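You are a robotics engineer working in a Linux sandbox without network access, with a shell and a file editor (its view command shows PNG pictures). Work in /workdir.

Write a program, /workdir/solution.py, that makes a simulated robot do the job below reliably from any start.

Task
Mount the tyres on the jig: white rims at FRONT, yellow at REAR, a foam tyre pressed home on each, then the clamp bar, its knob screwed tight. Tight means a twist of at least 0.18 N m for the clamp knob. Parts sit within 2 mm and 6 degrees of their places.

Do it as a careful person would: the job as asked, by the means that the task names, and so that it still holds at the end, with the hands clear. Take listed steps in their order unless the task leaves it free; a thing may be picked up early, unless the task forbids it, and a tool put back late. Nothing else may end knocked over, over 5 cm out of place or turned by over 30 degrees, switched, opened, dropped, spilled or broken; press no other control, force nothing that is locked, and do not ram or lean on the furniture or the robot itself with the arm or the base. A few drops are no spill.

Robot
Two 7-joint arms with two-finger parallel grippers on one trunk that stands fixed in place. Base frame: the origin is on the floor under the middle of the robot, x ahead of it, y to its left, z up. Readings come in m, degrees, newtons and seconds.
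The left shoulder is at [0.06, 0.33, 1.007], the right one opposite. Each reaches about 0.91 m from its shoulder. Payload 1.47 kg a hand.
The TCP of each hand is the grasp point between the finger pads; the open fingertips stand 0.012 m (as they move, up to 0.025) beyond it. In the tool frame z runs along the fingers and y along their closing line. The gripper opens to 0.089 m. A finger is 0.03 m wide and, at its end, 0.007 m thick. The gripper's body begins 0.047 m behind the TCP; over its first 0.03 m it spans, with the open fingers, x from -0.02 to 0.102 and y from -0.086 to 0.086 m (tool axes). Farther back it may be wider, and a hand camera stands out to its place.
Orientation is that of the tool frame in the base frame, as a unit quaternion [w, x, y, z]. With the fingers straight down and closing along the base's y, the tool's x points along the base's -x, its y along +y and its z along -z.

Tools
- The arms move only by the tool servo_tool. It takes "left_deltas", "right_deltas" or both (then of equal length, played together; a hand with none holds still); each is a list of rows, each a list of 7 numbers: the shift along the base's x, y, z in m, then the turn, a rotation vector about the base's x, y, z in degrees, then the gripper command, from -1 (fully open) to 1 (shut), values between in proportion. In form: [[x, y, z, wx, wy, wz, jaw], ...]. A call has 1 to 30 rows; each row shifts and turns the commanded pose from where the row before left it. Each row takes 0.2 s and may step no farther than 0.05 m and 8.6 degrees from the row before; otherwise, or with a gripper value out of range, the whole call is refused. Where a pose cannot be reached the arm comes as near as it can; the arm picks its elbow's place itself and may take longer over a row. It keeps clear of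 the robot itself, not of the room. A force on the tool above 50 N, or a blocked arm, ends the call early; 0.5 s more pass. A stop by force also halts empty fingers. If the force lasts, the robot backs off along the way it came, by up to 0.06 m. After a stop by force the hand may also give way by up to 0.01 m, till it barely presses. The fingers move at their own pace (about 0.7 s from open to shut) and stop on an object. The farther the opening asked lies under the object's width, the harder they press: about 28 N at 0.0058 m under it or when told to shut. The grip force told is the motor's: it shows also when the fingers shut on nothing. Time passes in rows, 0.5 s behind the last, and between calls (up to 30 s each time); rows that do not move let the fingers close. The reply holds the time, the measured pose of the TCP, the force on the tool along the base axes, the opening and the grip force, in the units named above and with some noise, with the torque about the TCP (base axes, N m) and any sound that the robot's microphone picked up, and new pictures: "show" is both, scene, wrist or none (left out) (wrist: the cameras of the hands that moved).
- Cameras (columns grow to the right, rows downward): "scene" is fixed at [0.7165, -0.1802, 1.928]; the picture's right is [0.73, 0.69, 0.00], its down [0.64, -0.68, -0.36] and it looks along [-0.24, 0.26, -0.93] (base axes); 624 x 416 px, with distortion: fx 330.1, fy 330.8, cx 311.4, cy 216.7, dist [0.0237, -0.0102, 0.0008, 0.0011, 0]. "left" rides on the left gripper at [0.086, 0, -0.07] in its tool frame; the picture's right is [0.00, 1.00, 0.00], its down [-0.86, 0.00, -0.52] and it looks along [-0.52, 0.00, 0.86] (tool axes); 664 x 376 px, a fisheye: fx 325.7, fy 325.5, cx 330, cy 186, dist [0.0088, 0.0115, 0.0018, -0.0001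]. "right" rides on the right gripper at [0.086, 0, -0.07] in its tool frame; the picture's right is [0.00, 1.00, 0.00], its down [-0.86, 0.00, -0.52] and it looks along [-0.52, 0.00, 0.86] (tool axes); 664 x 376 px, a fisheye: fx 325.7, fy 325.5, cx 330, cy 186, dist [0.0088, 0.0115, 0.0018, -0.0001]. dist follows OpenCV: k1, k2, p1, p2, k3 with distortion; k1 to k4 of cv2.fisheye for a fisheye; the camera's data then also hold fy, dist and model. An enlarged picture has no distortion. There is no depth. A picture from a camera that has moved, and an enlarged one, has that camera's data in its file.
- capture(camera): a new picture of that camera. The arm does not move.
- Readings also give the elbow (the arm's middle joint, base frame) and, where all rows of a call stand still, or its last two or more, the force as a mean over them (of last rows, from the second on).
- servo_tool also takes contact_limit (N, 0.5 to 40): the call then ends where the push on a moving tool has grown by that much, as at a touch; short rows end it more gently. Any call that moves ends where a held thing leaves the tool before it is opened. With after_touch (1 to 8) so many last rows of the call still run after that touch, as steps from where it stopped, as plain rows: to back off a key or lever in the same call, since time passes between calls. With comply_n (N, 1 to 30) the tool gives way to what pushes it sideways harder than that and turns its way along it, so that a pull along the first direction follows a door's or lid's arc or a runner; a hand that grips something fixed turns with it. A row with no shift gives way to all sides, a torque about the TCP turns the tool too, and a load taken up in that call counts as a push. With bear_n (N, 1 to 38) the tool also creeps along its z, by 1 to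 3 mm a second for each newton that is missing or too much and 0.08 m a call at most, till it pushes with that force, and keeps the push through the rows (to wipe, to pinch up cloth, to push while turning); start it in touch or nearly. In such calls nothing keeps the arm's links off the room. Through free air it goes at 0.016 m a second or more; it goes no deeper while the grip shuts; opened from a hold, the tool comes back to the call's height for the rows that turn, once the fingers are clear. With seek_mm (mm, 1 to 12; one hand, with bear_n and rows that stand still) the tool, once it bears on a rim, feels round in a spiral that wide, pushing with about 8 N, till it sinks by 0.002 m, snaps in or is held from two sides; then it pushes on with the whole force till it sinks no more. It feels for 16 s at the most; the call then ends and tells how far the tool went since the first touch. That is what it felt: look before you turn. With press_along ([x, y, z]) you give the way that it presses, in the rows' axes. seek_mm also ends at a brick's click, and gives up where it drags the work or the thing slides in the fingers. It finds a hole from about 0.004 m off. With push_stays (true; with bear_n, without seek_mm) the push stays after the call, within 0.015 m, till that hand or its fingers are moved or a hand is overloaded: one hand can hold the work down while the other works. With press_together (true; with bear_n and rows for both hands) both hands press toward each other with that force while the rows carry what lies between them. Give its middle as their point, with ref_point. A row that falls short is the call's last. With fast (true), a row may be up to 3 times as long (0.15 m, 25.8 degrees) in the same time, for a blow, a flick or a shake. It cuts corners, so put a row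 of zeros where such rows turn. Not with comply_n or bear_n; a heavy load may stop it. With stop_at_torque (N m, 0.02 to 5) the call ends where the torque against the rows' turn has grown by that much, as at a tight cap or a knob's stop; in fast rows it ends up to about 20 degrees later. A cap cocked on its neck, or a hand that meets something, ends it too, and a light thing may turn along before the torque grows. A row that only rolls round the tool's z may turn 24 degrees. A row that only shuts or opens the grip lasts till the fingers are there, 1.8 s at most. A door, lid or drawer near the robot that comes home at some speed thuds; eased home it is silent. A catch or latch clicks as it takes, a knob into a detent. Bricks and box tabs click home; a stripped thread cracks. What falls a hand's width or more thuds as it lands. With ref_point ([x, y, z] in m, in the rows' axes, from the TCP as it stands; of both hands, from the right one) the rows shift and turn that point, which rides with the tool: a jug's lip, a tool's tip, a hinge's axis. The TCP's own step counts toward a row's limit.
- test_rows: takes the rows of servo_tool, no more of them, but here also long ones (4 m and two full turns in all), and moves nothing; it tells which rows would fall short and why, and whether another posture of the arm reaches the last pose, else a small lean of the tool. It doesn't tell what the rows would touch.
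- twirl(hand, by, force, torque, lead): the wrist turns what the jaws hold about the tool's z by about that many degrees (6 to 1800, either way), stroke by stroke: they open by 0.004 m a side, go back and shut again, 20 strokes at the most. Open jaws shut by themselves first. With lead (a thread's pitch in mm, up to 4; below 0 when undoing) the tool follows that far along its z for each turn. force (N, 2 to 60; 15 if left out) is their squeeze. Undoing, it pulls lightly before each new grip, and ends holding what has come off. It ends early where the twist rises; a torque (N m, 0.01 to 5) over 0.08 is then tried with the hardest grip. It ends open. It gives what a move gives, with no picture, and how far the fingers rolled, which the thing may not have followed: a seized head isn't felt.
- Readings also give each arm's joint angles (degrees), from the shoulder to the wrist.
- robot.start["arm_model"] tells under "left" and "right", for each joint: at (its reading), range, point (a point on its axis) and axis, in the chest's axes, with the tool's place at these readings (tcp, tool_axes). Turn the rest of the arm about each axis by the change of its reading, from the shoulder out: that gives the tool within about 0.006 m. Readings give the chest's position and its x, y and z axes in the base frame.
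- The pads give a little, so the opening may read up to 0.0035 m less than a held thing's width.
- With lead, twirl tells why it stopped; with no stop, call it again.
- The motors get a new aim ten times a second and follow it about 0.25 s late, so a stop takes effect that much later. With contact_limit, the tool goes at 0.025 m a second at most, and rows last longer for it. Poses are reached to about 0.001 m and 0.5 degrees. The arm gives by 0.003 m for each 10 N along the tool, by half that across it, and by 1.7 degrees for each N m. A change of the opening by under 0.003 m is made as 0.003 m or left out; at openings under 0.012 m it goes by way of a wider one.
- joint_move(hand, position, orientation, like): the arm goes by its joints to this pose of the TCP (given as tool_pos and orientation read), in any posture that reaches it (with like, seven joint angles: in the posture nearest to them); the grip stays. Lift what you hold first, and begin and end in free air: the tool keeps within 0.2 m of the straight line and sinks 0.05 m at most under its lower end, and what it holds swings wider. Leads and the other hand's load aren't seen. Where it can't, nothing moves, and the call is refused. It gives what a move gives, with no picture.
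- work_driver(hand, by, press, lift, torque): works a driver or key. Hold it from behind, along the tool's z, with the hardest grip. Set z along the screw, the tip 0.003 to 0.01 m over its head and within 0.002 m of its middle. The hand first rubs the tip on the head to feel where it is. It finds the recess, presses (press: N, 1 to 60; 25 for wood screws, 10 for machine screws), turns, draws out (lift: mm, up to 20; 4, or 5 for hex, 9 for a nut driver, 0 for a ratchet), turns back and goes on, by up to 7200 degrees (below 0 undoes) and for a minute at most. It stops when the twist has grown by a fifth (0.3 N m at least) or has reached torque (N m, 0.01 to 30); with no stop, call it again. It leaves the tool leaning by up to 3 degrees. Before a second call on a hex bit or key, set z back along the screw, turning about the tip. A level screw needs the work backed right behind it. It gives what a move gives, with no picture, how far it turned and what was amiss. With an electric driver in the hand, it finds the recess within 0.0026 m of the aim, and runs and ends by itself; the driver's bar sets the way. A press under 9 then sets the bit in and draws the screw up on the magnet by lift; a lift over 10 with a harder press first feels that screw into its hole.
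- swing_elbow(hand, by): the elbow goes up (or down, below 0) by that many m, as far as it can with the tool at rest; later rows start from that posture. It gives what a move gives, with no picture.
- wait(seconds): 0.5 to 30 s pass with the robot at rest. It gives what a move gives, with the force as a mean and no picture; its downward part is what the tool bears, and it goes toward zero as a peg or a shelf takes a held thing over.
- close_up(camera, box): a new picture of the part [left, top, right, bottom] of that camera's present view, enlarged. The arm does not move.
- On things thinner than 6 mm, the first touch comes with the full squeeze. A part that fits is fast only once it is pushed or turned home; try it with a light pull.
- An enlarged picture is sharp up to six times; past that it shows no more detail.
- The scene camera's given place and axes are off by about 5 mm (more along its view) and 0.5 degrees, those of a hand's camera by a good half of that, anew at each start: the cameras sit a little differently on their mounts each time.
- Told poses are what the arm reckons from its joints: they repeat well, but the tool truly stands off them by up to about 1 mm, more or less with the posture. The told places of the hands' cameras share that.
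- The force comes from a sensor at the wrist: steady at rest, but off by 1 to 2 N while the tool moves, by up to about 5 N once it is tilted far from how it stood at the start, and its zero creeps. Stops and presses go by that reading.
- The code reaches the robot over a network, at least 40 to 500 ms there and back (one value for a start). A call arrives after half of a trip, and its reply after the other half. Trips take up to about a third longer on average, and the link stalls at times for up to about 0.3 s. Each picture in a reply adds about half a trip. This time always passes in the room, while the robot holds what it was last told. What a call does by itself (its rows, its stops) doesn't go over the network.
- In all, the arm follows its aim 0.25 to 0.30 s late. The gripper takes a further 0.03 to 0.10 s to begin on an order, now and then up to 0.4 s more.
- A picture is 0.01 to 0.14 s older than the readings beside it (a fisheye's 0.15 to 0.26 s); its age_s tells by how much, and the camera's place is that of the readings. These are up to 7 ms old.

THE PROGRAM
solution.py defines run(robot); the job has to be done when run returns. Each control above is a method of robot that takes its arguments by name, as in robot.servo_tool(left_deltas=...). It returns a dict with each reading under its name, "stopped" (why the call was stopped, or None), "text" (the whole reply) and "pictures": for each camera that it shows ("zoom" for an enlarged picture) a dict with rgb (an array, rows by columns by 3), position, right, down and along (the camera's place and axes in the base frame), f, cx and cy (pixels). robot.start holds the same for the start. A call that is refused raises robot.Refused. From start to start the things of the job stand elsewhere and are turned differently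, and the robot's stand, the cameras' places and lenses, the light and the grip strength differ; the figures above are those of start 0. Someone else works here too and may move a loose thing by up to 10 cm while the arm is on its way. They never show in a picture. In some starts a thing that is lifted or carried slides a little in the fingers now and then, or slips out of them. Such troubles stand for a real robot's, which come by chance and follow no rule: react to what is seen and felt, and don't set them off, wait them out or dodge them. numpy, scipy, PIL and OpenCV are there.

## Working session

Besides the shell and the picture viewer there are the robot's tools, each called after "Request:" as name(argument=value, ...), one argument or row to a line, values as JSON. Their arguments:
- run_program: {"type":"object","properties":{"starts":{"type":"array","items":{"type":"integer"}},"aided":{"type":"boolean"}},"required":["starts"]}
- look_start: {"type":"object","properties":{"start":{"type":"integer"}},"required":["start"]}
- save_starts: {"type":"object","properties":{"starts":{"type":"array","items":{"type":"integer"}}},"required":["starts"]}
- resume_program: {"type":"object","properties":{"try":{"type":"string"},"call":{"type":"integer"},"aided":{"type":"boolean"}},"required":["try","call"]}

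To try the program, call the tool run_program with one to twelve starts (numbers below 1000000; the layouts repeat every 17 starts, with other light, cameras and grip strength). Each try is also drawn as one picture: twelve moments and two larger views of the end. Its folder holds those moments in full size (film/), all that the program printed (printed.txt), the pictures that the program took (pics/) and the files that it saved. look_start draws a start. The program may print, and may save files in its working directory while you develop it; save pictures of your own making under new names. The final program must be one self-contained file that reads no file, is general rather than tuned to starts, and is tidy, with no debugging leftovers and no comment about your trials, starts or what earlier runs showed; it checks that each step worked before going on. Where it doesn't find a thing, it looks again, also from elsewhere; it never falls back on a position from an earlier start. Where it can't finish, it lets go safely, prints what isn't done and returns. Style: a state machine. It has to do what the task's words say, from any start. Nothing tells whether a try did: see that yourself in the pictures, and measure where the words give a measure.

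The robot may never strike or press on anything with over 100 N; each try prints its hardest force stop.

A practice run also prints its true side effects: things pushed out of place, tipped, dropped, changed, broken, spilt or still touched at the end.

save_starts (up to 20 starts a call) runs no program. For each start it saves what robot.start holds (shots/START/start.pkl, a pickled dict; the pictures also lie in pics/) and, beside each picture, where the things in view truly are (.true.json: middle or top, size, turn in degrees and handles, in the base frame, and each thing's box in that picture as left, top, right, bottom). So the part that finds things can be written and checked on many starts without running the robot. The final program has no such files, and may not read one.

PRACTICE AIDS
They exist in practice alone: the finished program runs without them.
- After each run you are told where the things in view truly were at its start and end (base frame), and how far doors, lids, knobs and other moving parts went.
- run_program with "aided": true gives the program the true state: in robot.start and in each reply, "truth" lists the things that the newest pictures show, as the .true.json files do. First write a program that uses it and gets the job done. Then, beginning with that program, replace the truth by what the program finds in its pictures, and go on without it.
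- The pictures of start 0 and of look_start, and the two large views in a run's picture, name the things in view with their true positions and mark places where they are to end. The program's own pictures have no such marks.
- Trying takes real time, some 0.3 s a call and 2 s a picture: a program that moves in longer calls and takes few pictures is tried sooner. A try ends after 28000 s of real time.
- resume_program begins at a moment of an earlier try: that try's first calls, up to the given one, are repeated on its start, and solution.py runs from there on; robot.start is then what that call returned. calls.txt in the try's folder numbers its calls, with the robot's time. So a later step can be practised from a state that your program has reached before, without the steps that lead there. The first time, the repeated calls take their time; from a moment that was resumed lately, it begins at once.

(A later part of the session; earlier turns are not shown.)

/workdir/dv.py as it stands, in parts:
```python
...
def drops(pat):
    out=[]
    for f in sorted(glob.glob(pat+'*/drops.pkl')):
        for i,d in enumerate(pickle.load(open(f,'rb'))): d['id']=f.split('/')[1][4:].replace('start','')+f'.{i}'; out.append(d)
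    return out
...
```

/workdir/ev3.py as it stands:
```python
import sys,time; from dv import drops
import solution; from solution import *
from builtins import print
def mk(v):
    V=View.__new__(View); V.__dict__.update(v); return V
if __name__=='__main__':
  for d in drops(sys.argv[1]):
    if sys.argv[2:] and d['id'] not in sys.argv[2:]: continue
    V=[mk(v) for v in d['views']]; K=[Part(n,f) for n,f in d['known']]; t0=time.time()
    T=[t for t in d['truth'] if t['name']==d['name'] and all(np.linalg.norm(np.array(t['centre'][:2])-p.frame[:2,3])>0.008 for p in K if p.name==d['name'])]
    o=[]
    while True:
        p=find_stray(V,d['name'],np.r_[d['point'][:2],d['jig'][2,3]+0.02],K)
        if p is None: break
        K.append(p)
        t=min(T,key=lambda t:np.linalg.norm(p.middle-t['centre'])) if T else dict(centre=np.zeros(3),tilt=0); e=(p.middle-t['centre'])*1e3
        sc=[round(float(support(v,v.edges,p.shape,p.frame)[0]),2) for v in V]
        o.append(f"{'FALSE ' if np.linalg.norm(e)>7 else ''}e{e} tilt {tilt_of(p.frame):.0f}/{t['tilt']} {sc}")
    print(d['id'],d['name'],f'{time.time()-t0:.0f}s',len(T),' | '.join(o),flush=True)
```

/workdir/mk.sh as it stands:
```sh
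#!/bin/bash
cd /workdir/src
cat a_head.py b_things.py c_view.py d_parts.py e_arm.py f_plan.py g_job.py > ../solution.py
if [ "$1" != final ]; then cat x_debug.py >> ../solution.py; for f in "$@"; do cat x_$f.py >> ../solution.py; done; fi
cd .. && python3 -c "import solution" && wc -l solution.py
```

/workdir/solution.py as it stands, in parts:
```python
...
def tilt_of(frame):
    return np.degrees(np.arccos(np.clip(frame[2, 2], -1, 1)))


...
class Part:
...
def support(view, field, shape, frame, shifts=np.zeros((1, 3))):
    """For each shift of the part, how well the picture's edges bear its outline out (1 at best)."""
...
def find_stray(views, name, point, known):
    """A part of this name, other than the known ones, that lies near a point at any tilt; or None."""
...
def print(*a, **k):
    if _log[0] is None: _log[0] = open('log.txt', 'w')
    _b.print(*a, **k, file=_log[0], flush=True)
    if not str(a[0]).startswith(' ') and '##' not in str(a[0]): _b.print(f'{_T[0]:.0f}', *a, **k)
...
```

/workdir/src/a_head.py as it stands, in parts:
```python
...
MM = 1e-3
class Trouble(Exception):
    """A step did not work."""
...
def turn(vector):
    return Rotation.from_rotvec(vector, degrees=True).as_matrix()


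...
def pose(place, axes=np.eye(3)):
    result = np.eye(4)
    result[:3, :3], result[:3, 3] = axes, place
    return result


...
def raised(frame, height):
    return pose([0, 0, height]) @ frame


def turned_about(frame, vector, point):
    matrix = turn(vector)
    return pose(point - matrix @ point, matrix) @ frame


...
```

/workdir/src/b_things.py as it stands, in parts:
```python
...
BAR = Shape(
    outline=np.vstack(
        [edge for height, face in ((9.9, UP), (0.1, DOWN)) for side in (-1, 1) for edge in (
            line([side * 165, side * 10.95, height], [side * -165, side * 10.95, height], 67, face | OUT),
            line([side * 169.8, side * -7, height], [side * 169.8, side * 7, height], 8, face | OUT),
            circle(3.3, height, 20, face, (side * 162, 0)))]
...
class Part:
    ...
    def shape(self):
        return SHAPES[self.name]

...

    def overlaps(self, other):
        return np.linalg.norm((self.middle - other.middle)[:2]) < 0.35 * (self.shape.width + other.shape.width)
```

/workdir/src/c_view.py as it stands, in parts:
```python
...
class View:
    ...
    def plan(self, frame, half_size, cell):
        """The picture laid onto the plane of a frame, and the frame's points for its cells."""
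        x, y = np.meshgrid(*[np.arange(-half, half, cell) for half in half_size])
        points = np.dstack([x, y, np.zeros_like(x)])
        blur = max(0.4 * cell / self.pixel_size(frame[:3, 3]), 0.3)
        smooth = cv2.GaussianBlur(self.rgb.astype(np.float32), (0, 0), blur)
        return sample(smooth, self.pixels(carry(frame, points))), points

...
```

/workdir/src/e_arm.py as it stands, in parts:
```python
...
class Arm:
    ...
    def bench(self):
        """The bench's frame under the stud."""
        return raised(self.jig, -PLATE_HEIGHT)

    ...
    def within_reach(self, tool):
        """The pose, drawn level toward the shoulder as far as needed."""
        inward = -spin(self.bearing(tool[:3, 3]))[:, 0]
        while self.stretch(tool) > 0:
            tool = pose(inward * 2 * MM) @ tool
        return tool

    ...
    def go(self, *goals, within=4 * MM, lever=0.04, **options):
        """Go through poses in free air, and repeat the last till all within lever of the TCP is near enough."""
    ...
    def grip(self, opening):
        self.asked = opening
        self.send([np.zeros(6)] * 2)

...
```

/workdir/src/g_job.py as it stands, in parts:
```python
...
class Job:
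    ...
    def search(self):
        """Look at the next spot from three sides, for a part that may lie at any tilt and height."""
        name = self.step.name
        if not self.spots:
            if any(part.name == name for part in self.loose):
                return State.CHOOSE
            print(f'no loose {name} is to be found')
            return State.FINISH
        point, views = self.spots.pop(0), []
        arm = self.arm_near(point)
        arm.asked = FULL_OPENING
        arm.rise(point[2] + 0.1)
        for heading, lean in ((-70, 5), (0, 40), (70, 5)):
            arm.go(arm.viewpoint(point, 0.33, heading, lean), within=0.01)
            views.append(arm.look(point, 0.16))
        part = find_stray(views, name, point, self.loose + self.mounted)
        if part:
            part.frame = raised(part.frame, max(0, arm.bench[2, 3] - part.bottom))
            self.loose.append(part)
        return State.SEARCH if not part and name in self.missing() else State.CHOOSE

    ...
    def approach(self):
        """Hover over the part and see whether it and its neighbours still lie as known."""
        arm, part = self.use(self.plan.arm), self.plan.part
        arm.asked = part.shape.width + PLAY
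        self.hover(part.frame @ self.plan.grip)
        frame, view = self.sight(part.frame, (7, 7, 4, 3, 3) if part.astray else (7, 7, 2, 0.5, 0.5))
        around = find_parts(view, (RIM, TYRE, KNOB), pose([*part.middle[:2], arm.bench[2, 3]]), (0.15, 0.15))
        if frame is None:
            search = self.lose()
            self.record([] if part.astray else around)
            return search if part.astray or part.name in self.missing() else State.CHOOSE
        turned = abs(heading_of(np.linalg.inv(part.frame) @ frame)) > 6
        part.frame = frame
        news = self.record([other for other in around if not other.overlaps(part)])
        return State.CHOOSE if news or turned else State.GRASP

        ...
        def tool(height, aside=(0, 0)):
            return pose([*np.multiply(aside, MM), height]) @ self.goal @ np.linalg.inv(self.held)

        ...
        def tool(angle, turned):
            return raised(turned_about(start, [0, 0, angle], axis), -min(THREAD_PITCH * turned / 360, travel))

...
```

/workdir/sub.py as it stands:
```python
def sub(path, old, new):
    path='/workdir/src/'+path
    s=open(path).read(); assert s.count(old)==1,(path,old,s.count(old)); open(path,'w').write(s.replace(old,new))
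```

```bash
cd /workdir && cat > ev5.py <<'E'
# all is_new fits above 0.45 with their distance to the truth
import sys,time; from dv import drops
import solution; from solution import *
from builtins import print
from ev3 import mk
solution.WELL_SEEN=0.45; solution.STILL_SEEN=0.4
solution.print=lambda *a,**k:None
for d in drops(sys.argv[1]):
    V=[mk(v) for v in d['views']]; K=[Part(n,f) for n,f in d['known']]
    T=[t for t in d['truth'] if t['name']==d['name']]
    o=[]
    for _ in range(3):
        p=find_stray(V,d['name'],np.r_[d['point'][:2],d['jig'][2,3]+0.02],K)
        if p is None: break
        K.append(p)
        t=min(T,key=lambda t:np.linalg.norm(p.middle-t['centre'])); e=np.linalg.norm(p.middle-t['centre'])*1e3
        sc=np.mean([support(v,v.edges,p.shape,p.frame)[0] for v in V])
        o.append(f"{'FALSE ' if e>7 else ''}e{e:.0f} t{tilt_of(p.frame):.0f}/{t['tilt']} {sc:.2f}")
        if e>7: break
    print(d['id'],d['name'],' | '.join(o),flush=True)
E
(timeout 560 python3 ev5.py runs/021 > /tmp/a.txt 2>&1 &  timeout 560 python3 ev5.py runs/022 > /tmp/b.txt 2>&1; wait); cat /tmp/a.txt /tmp/b.txt
```

```text
34.0 foam tyre e2 t3/3 0.82 | FALSE e117 t56/3 0.56
34.1 foam tyre e3 t39/39 0.82 | e3 t3/3 0.79 | FALSE e136 t61/3 0.58
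34.2 clamp bar e3 t9/11 0.84
35.0 foam tyre e2 t1/0 0.81 | FALSE e76 t15/0 0.61
35.1 foam tyre e3 t10/10 0.84 | e2 t0/0 0.82 | FALSE e91 t28/10 0.52
35.2 foam tyre e4 t1/0 0.90 | FALSE e94 t89/0 0.63
35.3 clamp bar e3 t2/0 0.90
35.4 clamp knob e2 t90/90 0.73
37.0 white rim e3 t0/0 0.91 | FALSE e136 t126/0 0.54
39.0 white rim e2 t11/11 0.94 | FALSE e113 t56/0 0.56
39.1 yellow rim e2 t26/26 0.97
40.0 white rim e3 t0/0 0.92 | FALSE e131 t56/0 0.52
40.1 white rim e2 t1/0 0.92 | FALSE e134 t121/0 0.48
40.2 yellow rim e3 t25/26 0.90 | FALSE e57 t89/26 0.57
40.3 foam tyre e3 t1/0 0.83 | FALSE e140 t55/0 0.58
40.4 foam tyre e3 t1/0 0.87 | e3 t1/0 0.78 | FALSE e134 t56/0 0.57
40.5 clamp bar e4 t7/7 0.89
44.0 yellow rim e2 t11/11 0.96
44.1 yellow rim e2 t1/0 0.97 | FALSE e64 t102/0 0.53
44.2 foam tyre e3 t21/22 0.83 | FALSE e58 t83/22 0.64
50.0 yellow rim e2 t0/0 0.96
50.1 clamp knob e2 t1/0 0.86
52.0 white rim e1 t0/0 0.92 | FALSE e150 t127/0 0.53
52.1 foam tyre e1 t1/0 0.87 | FALSE e179 t57/0 0.54
52.2 clamp knob e1 t1/0 0.85
55.0 white rim e3 t24/23 0.93 | FALSE e173 t67/23 0.68
55.1 yellow rim e2 t0/0 0.97
55.2 yellow rim e2 t0/0 0.96
55.3 foam tyre e2 t0/0 0.68
55.4 foam tyre e2 t1/0 0.71 | FALSE e227 t85/0 0.53
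55.5 foam tyre e3 t2/2 0.81 | FALSE e119 t58/2 0.56
55.6 clamp bar e2 t1/0 0.82
58.0 white rim e1 t1/0 0.87 | FALSE e134 t56/0 0.53
58.1 yellow rim e1 t1/0 0.90
58.2 yellow rim e1 t0/0 0.92
58.3 foam tyre e3 t2/0 0.74
58.4 foam tyre e4 t5/0 0.76 | FALSE e109 t87/0 0.57
58.5 foam tyre e2 t2/0 0.81 | FALSE e122 t58/0 0.58
58.6 clamp bar e3 t14/0 0.89
58.7 clamp bar e2 t3/0 0.90
58.8 clamp knob e2 t3/0 0.81
```

```bash
cd /workdir && python3 - <<'E'
from sub import sub
sub('b_things.py', '''    def overlaps(self, other):''', '''    def put(self, frame, floor):
        """Take a frame that was seen, raised if the part would reach under the floor."""
        self.frame = frame
        self.frame = raised(frame, max(0, floor - self.bottom))

    def overlaps(self, other):''')
sub('g_job.py', '''            part.frame = raised(part.frame, max(0, arm.bench[2, 3] - part.bottom))
''', '''            part.put(part.frame, arm.bench[2, 3])
''')
sub('g_job.py', '''        part.frame = frame
        news =''', '''        part.put(frame, arm.bench[2, 3] - 0.5 * MM)
        news =''')
E
cat > src/x_wild.py <<'E'


# ======== development: tumble parts on purpose ========
import random as _r
_rng = _r.Random(); _wild = dict(seeded=False, tried=set())
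WILD_P = {'white rim': 0.15, 'yellow rim': 0.15, 'foam tyre': 0.15, 'clamp bar': 1.0, 'clamp knob': 0.5}
_seat = Job.seat
def _wseat(j):
    if not _wild['seeded']: _rng.seed(int(j.robot.start['pictures']['scene']['rgb'].sum())); _wild['seeded'] = True
    key = len(j.to_do); a = j.plan.arm; p = j.plan.part
    if key in _wild['tried'] or _rng.random() > WILD_P[p.name]:
        _wild['tried'].add(key); return _seat(j)
    _wild['tried'].add(key)
    u = _rng.uniform
    if p.shape is BAR:
        t = pose([u(-0.016, 0.016), u(-0.01, 0.01), 0.004], np.eye(3)) @ a.tool
        t = turned_about(t, [0, u(-12, 12), u(-6, 6)], t[:3, 3])
    else:
        t = pose([u(-0.08, 0.01), u(-0.02, 0.02), 0.02]) @ a.tool @ pose([0, 0, 0], turn([0, u(0, 50), 0]))
    a.go(a.within_reach(t), within=0.02)
    a.grip(p.shape.width + 0.016)
    print(f'DROP {p.name} at {(a.tool[:3,3]-a.jig[:3,3])*1e3}')
    raise Trouble('let go on purpose')
Job.seat = _wseat
E
./mk.sh wild
```

```text
1513 solution.py
```

Request:
run_program(
  starts=[60,61,63,64,66,67],
  aided=true,
)

```text
start 60: the program ran to its end; ended at 1561 s after 642 calls; force stops 0; side effects: none; picture: runs/023_start60/film.png
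truly, at the start (base frame, m): white rim middle [0.582, 0.209, 0.833], turned -81.0 degrees; white rim middle [0.481, 0.282, 0.833], turned -53.0 degrees; yellow rim middle [0.602, 0.328, 0.833], turned -68.0 degrees; yellow rim middle [0.49, 0.195, 0.833], turned -38.0 degrees; clamp bar middle [0.426, -0.034, 0.825], turned -87.0 degrees; foam tyre middle [0.504, -0.156, 0.832], turned -116.0 degrees; foam tyre middle [0.472, -0.301, 0.832], turned -121.0 degrees; foam tyre middle [0.627, -0.225, 0.832], turned -103.0 degrees; foam tyre middle [0.608, -0.325, 0.832], turned -61.0 degrees; clamp knob middle [0.509, 0.073, 0.83], turned -59.0 degrees; lid middle [0.77, 0.27, 0.983], turned -90.0 degrees
truly, at the end (base frame, m): white rim middle [0.582, 0.209, 0.833], turned -81.0 degrees; white rim middle [0.831, -0.053, 0.846], turned -36.0 degrees; yellow rim middle [0.602, 0.328, 0.833], turned -68.0 degrees; yellow rim middle [0.49, 0.195, 0.833], turned -38.0 degrees; clamp bar middle [0.426, -0.034, 0.825], turned -87.0 degrees; foam tyre middle [0.504, -0.156, 0.832], turned -116.0 degrees; foam tyre middle [0.472, -0.301, 0.832], turned -121.0 degrees; foam tyre middle [0.627, -0.225, 0.832], turned -103.0 degrees; foam tyre middle [0.608, -0.325, 0.832], turned -61.0 degrees; clamp knob middle [0.509, 0.073, 0.83], turned -59.0 degrees; receiver cover middle [0.455, 0.573, 0.752], turned -85.0 degrees; hump battery middle [0.53, 0.573, 0.749], turned -84.0 degrees; radio receiver middle [0.465, 0.673, 0.748], turned -98.0 degrees
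6, 0.39, 0.87] [831. -53. 846.] t95
582 GRASP: the white rim is not between the fingers
597 STRAY white rim None [831. -53. 846.] t95
619 STRAY white rim [416.4  17.2 806.1] t75 [0.86, 0.39, 0.91] [831. -53. 846.] t95
652 STRAY white rim None [831. -53. 846.] t95
676 STRAY white rim [422.  -84.9 807.7] t75 [0.84, 0.4, 0.92] [831. -53. 846.] t95
706 STRAY white rim None [831. -53. 846.] t95
728 STRAY white rim [421.6 -71.1 806.2] t77 [0.85, 0.42, 0.87] [831. -53. 846.] t95
756 STRAY white rim [419.5  19.8 805.2] t93 [0.88, 0.38, 0.87] [831. -53. 846.] t95
791 STRAY white rim None [831. -53. 846.] t95
816 STRAY white rim [421.3 -76.9 805.1] t75 [0.84, 0.4, 0.9] [831. -53. 846.] t95
845 STRAY white rim None [831. -53. 846.] t95
868 STRAY white rim [422.5 -93.4 807.6] t75 [0.84, 0.39, 0.91] [831. -53. 846.] t95
897 STRAY white rim None [831. -53. 846.] t95
919 STRAY white rim [421.4 -66.3 807.6] t77 [0.83, 0.44, 0.89] [831. -53. 846.] t95
950 STRAY white rim None [831. -53. 846.] t95
972 STRAY white rim [420.9 -71.2 805. ] t75 [0.84, 0.43, 0.91] [831. -53. 846.] t95
1002 STRAY white rim None [831. -53. 846.] t95
1024 STRAY white rim [421.6 -76.1 806.9] t76 [0.85, 0.41, 0.91] [831. -53. 846.] t95
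1053 STRAY white rim [420.7  -3.1 804.4] t94 [0.87, 0.39, 0.85] [831. -53. 846.] t95
1086 STRAY white rim None [831. -53. 846.] t95
1109 STRAY white rim [421.5 -72.9 808.4] t77 [0.86, 0.45, 0.89] [831. -53. 846.] t95
1135 STRAY white rim [419.9  -0.2 809. ] t94 [0.87, 0.39, 0.88] [831. -53. 846.] t95
1167 STRAY white rim None [831. -53. 846.] t95
1191 STRAY white rim [421.8 -74.3 809.9] t75 [0.82, 0.4, 0.91] [831. -53. 846.] t95
1220 STRAY white rim None [831. -53. 846.] t95
1241 STRAY white rim [416.   20.8 805.1] t75 [0.86, 0.37, 0.92] [831. -53. 846.] t95
1274 STRAY white rim None [831. -53. 846.] t95
1299 STRAY white rim None [831. -53. 846.] t95
1323 STRAY white rim None [831. -53. 846.] t95
1349 STRAY white rim None [831. -53. 846.] t95
1369 STRAY white rim [422.5 -93.5 806.1] t77 [0.87, 0.4, 0.9] [831. -53. 846.] t95
1398 STRAY white rim [419.7   6.2 806.8] t94 [0.86, 0.41, 0.87] [831. -53. 846.] t95
1432 STRAY white rim None [831. -53. 846.] t95
1458 STRAY white rim [422.8 -97.9 809.9] t77 [0.84, 0.4, 0.89] [831. -53. 846.] t95
1485 STRAY white rim [ 428.9 -169.1  806.7] t94 [0.84, 0.39, 0.89] [831. -53. 846.] t95
1515 STRAY white rim [ 424.2 -102.   805.2] t81 [0.83, 0.42, 0.92] [831. -53. 846.] t95
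1545 STRAY white rim None [831. -53. 846.] t95
1561 WATCHDOG

start 61: the program ran to its end; ended at 1202 s after 593 calls; force stops 0; side effects: ty knob on the floor; picture: runs/023_start61/film.png
truly, at the start (base frame, m): white rim middle [0.757, 0.299, 0.833], turned -74.0 degrees; white rim middle [0.601, 0.386, 0.833], turned -38.0 degrees; yellow rim middle [0.761, 0.384, 0.833], turned -85.0 degrees; yellow rim middle [0.667, 0.282, 0.833], turned -56.0 degrees; clamp bar middle [0.594, 0.074, 0.825], turned -91.0 degrees; foam tyre middle [0.58, -0.147, 0.832], turned -90.0 degrees; foam tyre middle [0.597, -0.261, 0.832], turned -59.0 degrees; foam tyre middle [0.75, -0.168, 0.832], turned -94.0 degrees; foam tyre middle [0.742, -0.277, 0.832], turned -127.0 degrees; clamp knob middle [0.654, 0.137, 0.83], turned -126.0 degrees
truly, at the end (base frame, m): white rim middle [0.735, 0.126, 0.845], turned -88.0 degrees; white rim middle [0.735, 0.204, 0.845], turned -30.0 degrees; yellow rim middle [0.735, 0.034, 0.845], turned -90.0 degrees; yellow rim middle [0.735, -0.044, 0.845], turned -26.0 degrees; clamp bar middle [0.735, 0.079, 0.863], turned -90.0 degrees; foam tyre middle [0.735, 0.204, 0.846], turned -89.0 degrees; foam tyre middle [0.735, 0.126, 0.846], turned -56.0 degrees; foam tyre middle [0.735, -0.044, 0.846], turned -91.0 degrees; foam tyre middle [0.735, 0.034, 0.846], turned -127.0 degrees; clamp knob middle [0.163, 0.207, 0.01], turned -47.0 degrees
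truly, parts that move: charger current dial turns from 0 (shut) to 90 (open) degrees: 0 at the start, 0 to 0 on the way, 0 at the end; front left suspension arm turns from 0 (shut) to 4 (open) degrees: -0 at the start, -0 to -0 on the way, -0 at the end; front right suspension arm turns from 0 (shut) to 4 (open) degrees: -0 at the start, -0 to -0 on the way, -0 at the end; front right steering knuckle turns from -18 (shut) to 18 (open) degrees: -0 at the start, -0 to -0 on the way, -0 at the end; front left steering knuckle turns from -18 (shut) to 18 (open) degrees: -0 at the start, -0 to -0 on the way, -0 at the end; front left tie rod turns from -20 (shut) to 20 (open) degrees: 0 at the start, 0 to 0 on the way, 0 at the end; front belt pulley turns from 0 (shut) to 360 (open) degrees: 1.4 at the start, 1.4 to 1.4 on the way, 1.4 at the end; front left axle turns from 0 (shut) to 360 (open) degrees: -1 at the start, -1 to -1 on the way, -1 at the end
een the fingers
407 DROP clamp bar at [ 8.   1.1 96.1]
407 SEAT: let go on purpose
420 STRAY clamp bar None [798.  68. 825.] t0
437 STRAY clamp bar None [798.  68. 825.] t0
453 STRAY clamp bar [799.   66.2 825.6] t1 [0.96, 0.97, 0.8] [798.  68. 825.] t0
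482 STRAY clamp bar [799.3  65.9 825.5] t3 [0.96, 0.98, 0.79] [798.  68. 825.] t0
512 STRAY clamp bar [800.1  65.8 824.7] t9 [0.96, 0.94, 0.84] [798.  67. 825.] t0
542 STRAY clamp bar [799.7  66.1 824.9] t9 [0.96, 0.98, 0.8] [798.  67. 825.] t0
572 STRAY clamp bar [800.4  65.3 825.1] t11 [0.94, 0.97, 0.84] [798.  67. 825.] t0
602 STRAY clamp bar [799.7  65.7 824.9] t8 [0.96, 0.98, 0.82] [798.  67. 825.] t0
631 STRAY clamp bar [799.5  66.  825.3] t3 [0.97, 0.98, 0.79] [798.  67. 825.] t0
662 STRAY clamp bar [799.9  65.9 825.6] t8 [0.9, 0.98, 0.8] [799.  67. 825.] t0
691 STRAY clamp bar [799.3  65.7 825.4] t3 [0.96, 0.98, 0.81] [799.  67. 825.] t0
721 STRAY clamp bar [800.1  65.9 824.8] t9 [0.95, 0.98, 0.84] [799.  67. 825.] t0
751 STRAY clamp bar [800.2  65.9 825.6] t4 [0.92, 0.98, 0.81] [799.  67. 825.] t0
780 STRAY clamp bar [800.   65.4 826. ] t3 [0.95, 0.97, 0.82] [799.  67. 825.] t0
809 STRAY clamp bar [800.6  65.5 825.1] t8 [0.97, 0.98, 0.84] [799.  67. 825.] t0
839 STRAY clamp bar [800.9  65.6 824.6] t11 [0.96, 0.97, 0.82] [799.  67. 825.] t0
862 CARRY: the left arm was stopped in row 6 (left hand): the held thing left the tool; the commanded pose is now the measured one
876 STRAY clamp bar [760.4  73.7 858. ] t11 [0.94, 0.92, 0.87] [760.  76. 858.] t11
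930 DROP clamp knob at [ -3.6  12.1 113.1]
930 SEAT: let go on purpose
943 STRAY clamp knob None [163. 207.  10.] t180
958 STRAY clamp knob None [163. 207.  10.] t180
972 STRAY clamp knob None [163. 207.  10.] t180
solution.py:573: RuntimeWarning: invalid value encountered in divide
  match = ifft2(spectrum * fft2(kernel).conj()).real * possible / np.abs(kernel).sum() ** 0.7
988 STRAY clamp knob None [163. 207.  10.] t180
1005 STRAY clamp knob None [163. 207.  10.] t180
1021 STRAY clamp knob [ 872.3 -164.2  895.9] t55 [0.99, 0.97, 0.34] [163. 207.  10.] t180
1046 STRAY clamp knob [ 928.2 -289.1  816.9] t119 [0.99, 0.53, 0.64] [163. 207.  10.] t180
1087 STRAY clamp knob [ 930.  -321.   814.8] t119 [0.96, 0.62, 0.98] [163. 207.  10.] t180
1127 STRAY clamp knob [ 931.4 -212.1  813.1] t119 [0.97, 0.63, 0.99] [163. 207.  10.] t180
1167 STRAY clamp knob [ 927.9 -187.9  821. ] t121 [0.9, 0.61, 0.99] [163. 207.  10.] t180
1202 Not done: clamp knob on the stud

start 63: the program ran to its end; ended at 879 s after 452 calls; force stops 0; side effects: none; picture: runs/023_start63/film.png
truly, at the start (base frame, m): white rim middle [0.544, 0.228, 0.833], turned -61.0 degrees; white rim middle [0.423, 0.344, 0.833], turned -55.0 degrees; yellow rim middle [0.584, 0.336, 0.833], turned -35.0 degrees; yellow rim middle [0.447, 0.22, 0.833], turned -23.0 degrees; clamp bar middle [0.377, 0.025, 0.825], turned -89.0 degrees; foam tyre middle [0.446, -0.196, 0.832], turned -89.0 degrees; foam tyre middle [0.422, -0.319, 0.832], turned 42.0 degrees; foam tyre middle [0.582, -0.216, 0.832], turned -98.0 degrees; foam tyre middle [0.548, -0.346, 0.832], turned -84.0 degrees; clamp knob middle [0.455, 0.124, 0.83], turned -80.0 degrees; lid middle [0.72, 0.32, 0.983], turned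 -90.0 degrees
truly, at the end (base frame, m): white rim middle [0.535, 0.076, 0.845], turned -30.0 degrees; white rim middle [0.535, 0.154, 0.845], turned -30.0 degrees; yellow rim middle [0.535, -0.094, 0.845], turned -30.0 degrees; yellow rim middle [0.535, -0.016, 0.845], turned -30.0 degrees; clamp bar middle [0.377, 0.025, 0.825], turned -89.0 degrees; foam tyre middle [0.535, 0.076, 0.846], turned -89.0 degrees; foam tyre middle [0.535, 0.154, 0.846], turned 42.0 degrees; foam tyre middle [0.453, 0.029, 0.851], turned 176.0 degrees; foam tyre middle [0.535, -0.016, 0.846], turned -84.0 degrees; clamp knob middle [0.455, 0.124, 0.83], turned -80.0 degrees; receiver cover middle [0.405, 0.623, 0.752], turned -85.0 degrees; hump battery middle [0.48, 0.623, 0.749], turned -84.0 degrees; wheel nut middle [0.658, -0.532, 0.85], turned -57.0 degrees; front foam wheel middle [0.666, -0.527, 0.85], turned -57.0 degrees; servo middle [0.565, 0.594, 0.762], turned -102.0 degrees; lid middle [0.72, 0.32, 0.983], turned -90.0 degrees
truly, parts that move: front left steering knuckle turns from -18 (shut) to 18 (open) degrees: -0 at the start, -0 to -0 on the way, -0 at the end; charger start key slides from 0 (shut) to 2 (open) mm: -0 at the start, -0 to -0 on the way, -0 at the end; charger current dial turns from 0 (shut) to 90 (open) degrees: 0 at the start, 0 to 0 on the way, 0 at the end; front left suspension arm turns from 0 (shut) to 4 (open) degrees: -0 at the start, -0 to -0 on the way, -0 at the end; front right suspension arm turns from 0 (shut) to 4 (open) degrees: -0 at the start, -0 to -0 on the way, -0 at the end; front right steering knuckle turns from -18 (shut) to 18 (open) degrees: -0 at the start, -0 to -0 on the way, -0 at the end; charger mode switch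 slides from 0 (shut) to 12 (open) mm: 0 at the start, 0 to 0 on the way, 0 at the end; front left tie rod turns from -20 (shut) to 20 (open) degrees: 0 at the start, 0 to 0 on the way, 0 at the end
348 DROP foam tyre at [ -33.4 -133.5   93.8]
348 SEAT: let go on purpose
364 STRAY foam tyre None [453.  29. 851.] t90
384 STRAY foam tyre None [453.  29. 851.] t90
404 STRAY foam tyre None [453.  29. 851.] t90
428 STRAY foam tyre None [453.  29. 851.] t90
452 STRAY foam tyre None [453.  29. 851.] t90
471 STRAY foam tyre None [453.  29. 851.] t90
494 STRAY foam tyre None [453.  29. 851.] t90
516 STRAY foam tyre None [453.  29. 851.] t90
539 STRAY foam tyre None [453.  29. 851.] t90
551 SEARCH: the left arm falls short of its goal
556 SEARCH: the left arm falls short of its goal
561 SEARCH: the left arm falls short of its goal
572 SEARCH: the left arm falls short of its goal
577 SEARCH: the left arm falls short of its goal
582 SEARCH: the left arm falls short of its goal
587 SEARCH: the left arm falls short of its goal
592 SEARCH: the left arm falls short of its goal
597 SEARCH: the left arm falls short of its goal
602 SEARCH: the left arm falls short of its goal
612 STRAY foam tyre None [453.  29. 851.] t90
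635 STRAY foam tyre None [453.  29. 851.] t90
658 STRAY foam tyre None [453.  29. 851.] t90
681 STRAY foam tyre None [453.  29. 851.] t90
702 STRAY foam tyre None [453.  29. 851.] t90
724 STRAY foam tyre None [453.  29. 851.] t90
744 STRAY foam tyre None [453.  29. 851.] t90
766 STRAY foam tyre None [453.  29. 851.] t90
787 STRAY foam tyre None [453.  29. 851.] t90
809 STRAY foam tyre None [453.  29. 851.] t90
829 STRAY foam tyre None [453.  29. 851.] t90
849 STRAY foam tyre None [453.  29. 851.] t90
868 STRAY foam tyre None [453.  29. 851.] t90
868 no loose foam tyre is to be found
879 Not done: foam tyre on the REAR outer rim; clamp bar on the wheels; clamp knob on the stud

start 64: the program ran to its end; ended at 1158 s after 546 calls; force stops 0; side effects: none; picture: runs/023_start64/film.png
truly, at the start (base frame, m): white rim middle [0.682, 0.25, 0.833], turned -79.0 degrees; white rim middle [0.504, 0.338, 0.833], turned -46.0 degrees; yellow rim middle [0.619, 0.364, 0.833], turned -76.0 degrees; yellow rim middle [0.562, 0.191, 0.833], turned -72.0 degrees; clamp bar middle [0.475, 0.047, 0.825], turned -88.0 degrees; foam tyre middle [0.558, -0.117, 0.832], turned -113.0 degrees; foam tyre middle [0.503, -0.296, 0.832], turned -62.0 degrees; foam tyre middle [0.684, -0.184, 0.832], turned -97.0 degrees; foam tyre middle [0.599, -0.342, 0.832], turned -87.0 degrees; clamp knob middle [0.571, -0.023, 0.83], turned 51.0 degrees
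truly, at the end (base frame, m): white rim middle [0.635, 0.076, 0.845], turned -150.0 degrees; white rim middle [0.635, 0.154, 0.845], turned -90.0 degrees; yellow rim middle [0.635, -0.016, 0.845], turned -90.0 degrees; yellow rim middle [0.635, -0.094, 0.845], turned -30.0 degrees; clamp bar middle [0.681, 0.025, 0.831], turned -90.0 degrees; foam tyre middle [0.635, 0.154, 0.846], turned 179.0 degrees; foam tyre middle [0.635, 0.076, 0.846], turned -62.0 degrees; foam tyre middle [0.635, -0.016, 0.846], turned -97.0 degrees; foam tyre middle [0.635, -0.094, 0.846], turned -87.0 degrees; clamp knob middle [0.571, -0.023, 0.83], turned 51.0 degrees; receiver cover middle [0.505, 0.623, 0.752], turned -85.0 degrees
truly, parts that move: charger start key slides from 0 (shut) to 2 (open) mm: -0 at the start, -0 to -0 on the way, -0 at the end; charger current dial turns from 0 (shut) to 90 (open) degrees: 0 at the start, 0 to 0 on the way, 0 at the end; front left suspension arm turns from 0 (shut) to 4 (open) degrees: -0 at the start, -0 to -0 on the way, -0 at the end; front right suspension arm turns from 0 (shut) to 4 (open) degrees: -0 at the start, -0 to -0 on the way, -0 at the end; front right steering knuckle turns from -18 (shut) to 18 (open) degrees: -0 at the start, -0 to -0 on the way, -0 at the end; charger mode switch slides from 0 (shut) to 12 (open) mm: 0 at the start, 0 to 0 on the way, 0 at the end
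97 DROP white rim at [-78.2 126.5  97.1]
97 SEAT: let go on purpose
111 STRAY white rim [525.5  99.7 833.8] t180 [0.91, 0.94, 0.71] [525. 101. 833.] t180
176 STRAY white rim [533.7  70.4 845.8] t95 [0.75, 0.77, 0.78] [533.  71. 846.] t95
237 STRAY white rim [535.8  32.5 833.4] t0 [0.95, 0.91, 0.94] [535.  33. 833.] t0
304 DROP white rim at [-41.   60.4  78. ]
304 SEAT: let go on purpose
317 STRAY white rim [516.2  47.4 833.5] t179 [0.86, 0.92, 0.68] [516.  48. 833.] t180
375 STRAY white rim [535.6  69.7 845.9] t95 [0.75, 0.74, 0.82] [535.  71. 846.] t95
451 STRAY white rim [536.1  79.6 833.1] t1 [0.95, 0.92, 0.94] [536.  80. 833.] t0
751 DROP clamp bar at [ 6.7 -6.1 90.5]
751 SEAT: let go on purpose
765 STRAY clamp bar [681.6  23.9 832.6] t89 [0.96, 0.81, 1.0] [681.  25. 831.] t90
794 STRAY clamp bar [681.5  23.8 831.4] t90 [0.99, 0.99, 0.96] [681.  25. 831.] t90
822 STRAY clamp bar [681.4  26.7 836.1] t90 [0.98, 0.97, 0.96] [681.  25. 831.] t90
850 STRAY clamp bar [681.3  23.8 827.1] t90 [1.0, 0.99, 0.98] [681.  25. 831.] t90
878 STRAY clamp bar [681.2  16.7 834.1] t90 [0.98, 0.93, 0.86] [681.  25. 831.] t90
906 STRAY clamp bar [681.4  25.4 832.6] t90 [0.99, 0.98, 0.94] [681.  25. 831.] t90
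934 STRAY clamp bar [681.3  24.8 832.4] t90 [0.97, 0.98, 0.99] [681.  25. 831.] t90
963 STRAY clamp bar [681.3  21.6 831.3] t90 [0.99, 0.98, 0.95] [681.  25. 831.] t90
992 STRAY clamp bar [681.4  24.  833.1] t90 [0.99, 0.98, 0.97] [681.  25. 831.] t90
1020 STRAY clamp bar [681.5  21.3 833.7] t90 [0.99, 0.98, 0.92] [681.  25. 831.] t90
1049 STRAY clamp bar [681.5  21.1 834.3] t90 [0.99, 0.97, 0.94] [681.  25. 831.] t90
1078 STRAY clamp bar [681.4  23.9 833.1] t90 [0.99, 0.98, 0.97] [681.  25. 831.] t90
1106 STRAY clamp bar [681.4  23.1 833. ] t90 [0.99, 0.98, 0.97] [681.  25. 831.] t90
1135 STRAY clamp bar [681.5  18.1 834.7] t90 [0.99, 0.95, 0.91] [681.  25. 831.] t90
1158 Not done: clamp bar on the wheels; clamp knob on the stud

start 66: the program ran to its end; ended at 1818 s after 1306 calls; force stops 1, the hardest at 51 N; side effects: none; picture: runs/023_start66/film.png
truly, at the start (base frame, m): white rim middle [0.714, 0.233, 0.833], turned -100.0 degrees; white rim middle [0.572, 0.357, 0.833], turned -59.0 degrees; yellow rim middle [0.674, 0.342, 0.833], turned -79.0 degrees; yellow rim middle [0.585, 0.228, 0.833], turned -33.0 degrees; clamp bar middle [0.518, -0.019, 0.825], turned -91.0 degrees; foam tyre middle [0.581, -0.183, 0.832], turned -86.0 degrees; foam tyre middle [0.592, -0.308, 0.832], turned -76.0 degrees; foam tyre middle [0.68, -0.174, 0.832], turned -109.0 degrees; foam tyre middle [0.704, -0.285, 0.832], turned -80.0 degrees; clamp knob middle [0.605, -0.071, 0.83], turned -108.0 degrees
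truly, at the end (base frame, m): white rim middle [0.685, 0.076, 0.845], turned -90.0 degrees; white rim middle [0.685, 0.154, 0.845], turned -30.0 degrees; yellow rim middle [0.685, -0.094, 0.845], turned -90.0 degrees; yellow rim middle [0.685, -0.016, 0.845], turned -150.0 degrees; clamp bar middle [0.685, 0.03, 0.863], turned -90.0 degrees; foam tyre middle [0.685, 0.154, 0.846], turned -94.0 degrees; foam tyre middle [0.685, -0.016, 0.846], turned -76.0 degrees; foam tyre middle [0.685, 0.076, 0.846], turned -110.0 degrees; foam tyre middle [0.685, -0.094, 0.846], turned -80.0 degrees; clamp knob middle [0.685, 0.03, 0.884], turned 98.0 degrees; lab beaker middle [0.96, 0.14, 0.867], turned -90.0 degrees; lid middle [0.93, 0.24, 0.903], turned -90.0 degrees; shock oil bottle middle [0.93, 0.24, 0.864], turned -90.0 degrees; receiver battery middle [0.995, -0.025, 0.827], turned -105.0 degrees; fuel bottle middle [0.87, 0.32, 0.904], turned -90.0 degrees; receiver battery middle [0.99, -0.1, 0.827], turned -70.0 degrees
truly, parts that move: charger start key slides from 0 (shut) to 2 (open) mm: -0 at the start, -0 to -0 on the way, -0 at the end; charger current dial turns from 0 (shut) to 90 (open) degrees: 0 at the start, 0 to 0 on the way, 0 at the end; front left steering knuckle turns from -18 (shut) to 18 (open) degrees: -0 at the start, -0 to -0 on the way, -0 at the end; front left suspension arm turns from 0 (shut) to 4 (open) degrees: -0 at the start, -0 to -0 on the way, -0 at the end; front right suspension arm turns from 0 (shut) to 4 (open) degrees: -0 at the start, -0 to -0 on the way, -0 at the end
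166 DROP yellow rim at [-26.3 -42.5  82.6]
166 SEAT: let go on purpose
184 STRAY yellow rim [567.3  17.3 829.8] t180 [0.78, 0.92, 0.91] [568.  18. 833.] t180
278 STRAY yellow rim [582.8  21.9 847. ] t95 [0.8, 0.75, 0.84] [584.  22. 846.] t95
337 STRAY yellow rim [583.4  31.2 835.5] t1 [0.92, 0.96, 0.95] [585.  31. 833.] t0
613 CARRY: the left arm was stopped in row 6 (left hand): the held thing left the tool; the commanded pose is now the measured one
626 STRAY clamp bar [563.5   9.4 824.9] t3 [0.96, 0.98, 0.93] [565.   9. 825.] t0
648 CARRY: the right arm was stopped in row 7 (right hand): the held thing left the tool; the commanded pose is now the measured one
668 STRAY clamp bar [563.3   9.3 825.8] t7 [0.97, 0.9, 0.98] [565.   9. 825.] t0
686 GRASP: the fingers did not close on the clamp bar
699 STRAY clamp bar [554.3   9.4 826.6] t4 [0.81, 0.86, 0.82] [557.   9. 825.] t0
725 DROP clamp bar at [-5.8 13.2 91.9]
725 SEAT: let go on purpose
738 STRAY clamp bar [597.3  47.1 824.8] t8 [0.74, 0.73, 0.96] [599.  47. 825.] t0
776 CHECK: the clamp bar is not seated
799 STRAY clamp bar [684.4  30.3 864.2] t2 [0.83, 0.89, 0.9] [686.  30. 863.] t0
837 CHECK: the clamp bar is not seated
857 STRAY clamp bar [683.6  30.2 863.4] t0 [0.85, 0.85, 0.88] [685.  30. 863.] t0
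910 DROP clamp knob at [ -5.5  10.7 111.6]
910 SEAT: let go on purpose
923 STRAY clamp knob [541.4   2.6 831.1] t178 [0.86, 0.91, 0.89] [543.   2. 830.] t180
973 STRAY clamp knob [584.7  24.3 835.5] t90 [0.68, 0.71, 0.81] [585.  24. 835.] t90
1022 STRAY clamp knob [583.1  30.9 831.1] t1 [0.88, 0.94, 0.96] [584.  31. 830.] t0
1751 RELEASE: the right arm falls short of its goal
1757 RECOVER: the right arm falls short of its goal
1764 RECOVER: the right arm falls short of its goal
1770 RECOVER: the right arm falls short of its goal
1776 RECOVER: the right arm falls short of its goal
1782 RECOVER: the right arm falls short of its goal
1788 RECOVER: the right arm falls short of its goal
1795 RECOVER: the right arm falls short of its goal
1801 RECOVER: the right arm falls short of its goal
1807 RECOVER: the right arm falls short of its goal
1814 FINISH: the right arm falls short of its goal
1818 FINISH: the right arm falls short of its goal
1818 Not done: clamp knob on the stud

start 67: the program ran to its end; ended at 953 s after 511 calls; force stops 0; side effects: none; picture: runs/023_start67/film.png
truly, at the start (base frame, m): white rim middle [0.6, 0.195, 0.833], turned -67.0 degrees; white rim middle [0.452, 0.299, 0.833], turned -29.0 degrees; yellow rim middle [0.639, 0.299, 0.833], turned -38.0 degrees; yellow rim middle [0.492, 0.14, 0.833], turned -13.0 degrees; clamp bar middle [0.42, 0.05, 0.825], turned -91.0 degrees; foam tyre middle [0.499, -0.157, 0.832], turned -106.0 degrees; foam tyre middle [0.482, -0.375, 0.832], turned -91.0 degrees; foam tyre middle [0.545, -0.266, 0.832], turned -58.0 degrees; foam tyre middle [0.609, -0.399, 0.832], turned 20.0 degrees; clamp knob middle [0.468, 0.029, 0.83], turned -93.0 degrees
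truly, at the end (base frame, m): 
truly, parts that move: charger start key slides from 0 (shut) to 2 (open) mm: -0 at the start, -0 to -0 on the way, -0 at the end; charger current dial turns from 0 (shut) to 90 (open) degrees: 0 at the start, 0 to 0 on the way, 0 at the end; front left steering knuckle turns from -18 (shut) to 18 (open) degrees: -0 at the start, -0 to -0 on the way, -0 at the end; front left suspension arm turns from 0 (shut) to 4 (open) degrees: -0 at the start, -0 to -0 on the way, -0 at the end; front right suspension arm turns from 0 (shut) to 4 (open) degrees: -0 at the start, -0 to -0 on the way, -0 at the end; front right steering knuckle turns from -18 (shut) to 18 (open) degrees: -0 at the start, -0 to -0 on the way, -0 at the end
222 DROP foam tyre at [-70.1 122.2  94.7]
222 SEAT: let go on purpose
241 STRAY foam tyre [495.4  63.5 832.4] t0 [0.86, 0.86, 0.86] [495.  66. 832.] t0
387 DROP foam tyre at [ -56.7 -112.8   94.2]
387 SEAT: let go on purpose
402 STRAY foam tyre [ 479.  -129.4  830.8] t1 [0.77, 0.71, 0.79] [ 478. -130.  832.] t180
461 DROP clamp bar at [-3.4 -0.6 91.3]
461 SEAT: let go on purpose
477 STRAY clamp bar [518.5 -23.7 823.1] t0 [0.84, 0.77, 0.79]
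502 STRAY clamp bar [518.7 -23.7 824.4] t1 [0.9, 0.92, 0.91]
529 STRAY clamp bar [518.6 -23.9 823.8] t2 [0.9, 0.93, 0.99]
556 STRAY clamp bar [518.1 -24.  824. ] t1 [0.94, 0.85, 0.98]
584 STRAY clamp bar [518.3 -23.7 823.3] t1 [0.95, 0.95, 0.98]
610 STRAY clamp bar [518.6 -23.3 821.7] t2 [0.95, 0.94, 0.9]
637 STRAY clamp bar [518.4 -23.3 824.5] t2 [0.98, 0.88, 0.98]
665 STRAY clamp bar [518.3 -22.7 823.1] t2 [0.99, 0.94, 0.93]
692 STRAY clamp bar [518.3 -23.5 823.5] t1 [0.95, 0.94, 0.99]
718 STRAY clamp bar [518.3 -23.1 822.7] t1 [0.97, 0.96, 0.95]
746 STRAY clamp bar [518.5 -23.  824.7] t1 [0.85, 0.93, 0.98]
772 STRAY clamp bar [518.6 -23.4 822.8] t1 [0.98, 0.95, 0.98]
798 STRAY clamp bar [518.4 -23.3 823.7] t1 [0.95, 0.94, 0.99]
825 STRAY clamp bar [518.4 -23.2 824.1] t0 [0.93, 0.93, 0.99]
852 STRAY clamp bar [518.8 -23.5 825.3] t2 [0.92, 0.9, 0.97]
879 STRAY clamp bar [518.4 -23.2 823.6] t1 [0.95, 0.95, 0.98]
906 STRAY clamp bar [518.3 -23.2 823.3] t1 [0.95, 0.94, 0.98]
933 STRAY clamp bar [518.5 -23.2 823.9] t1 [0.95, 0.94, 0.99]
953 Not done: clamp bar on the wheels; clamp knob on the stud
```

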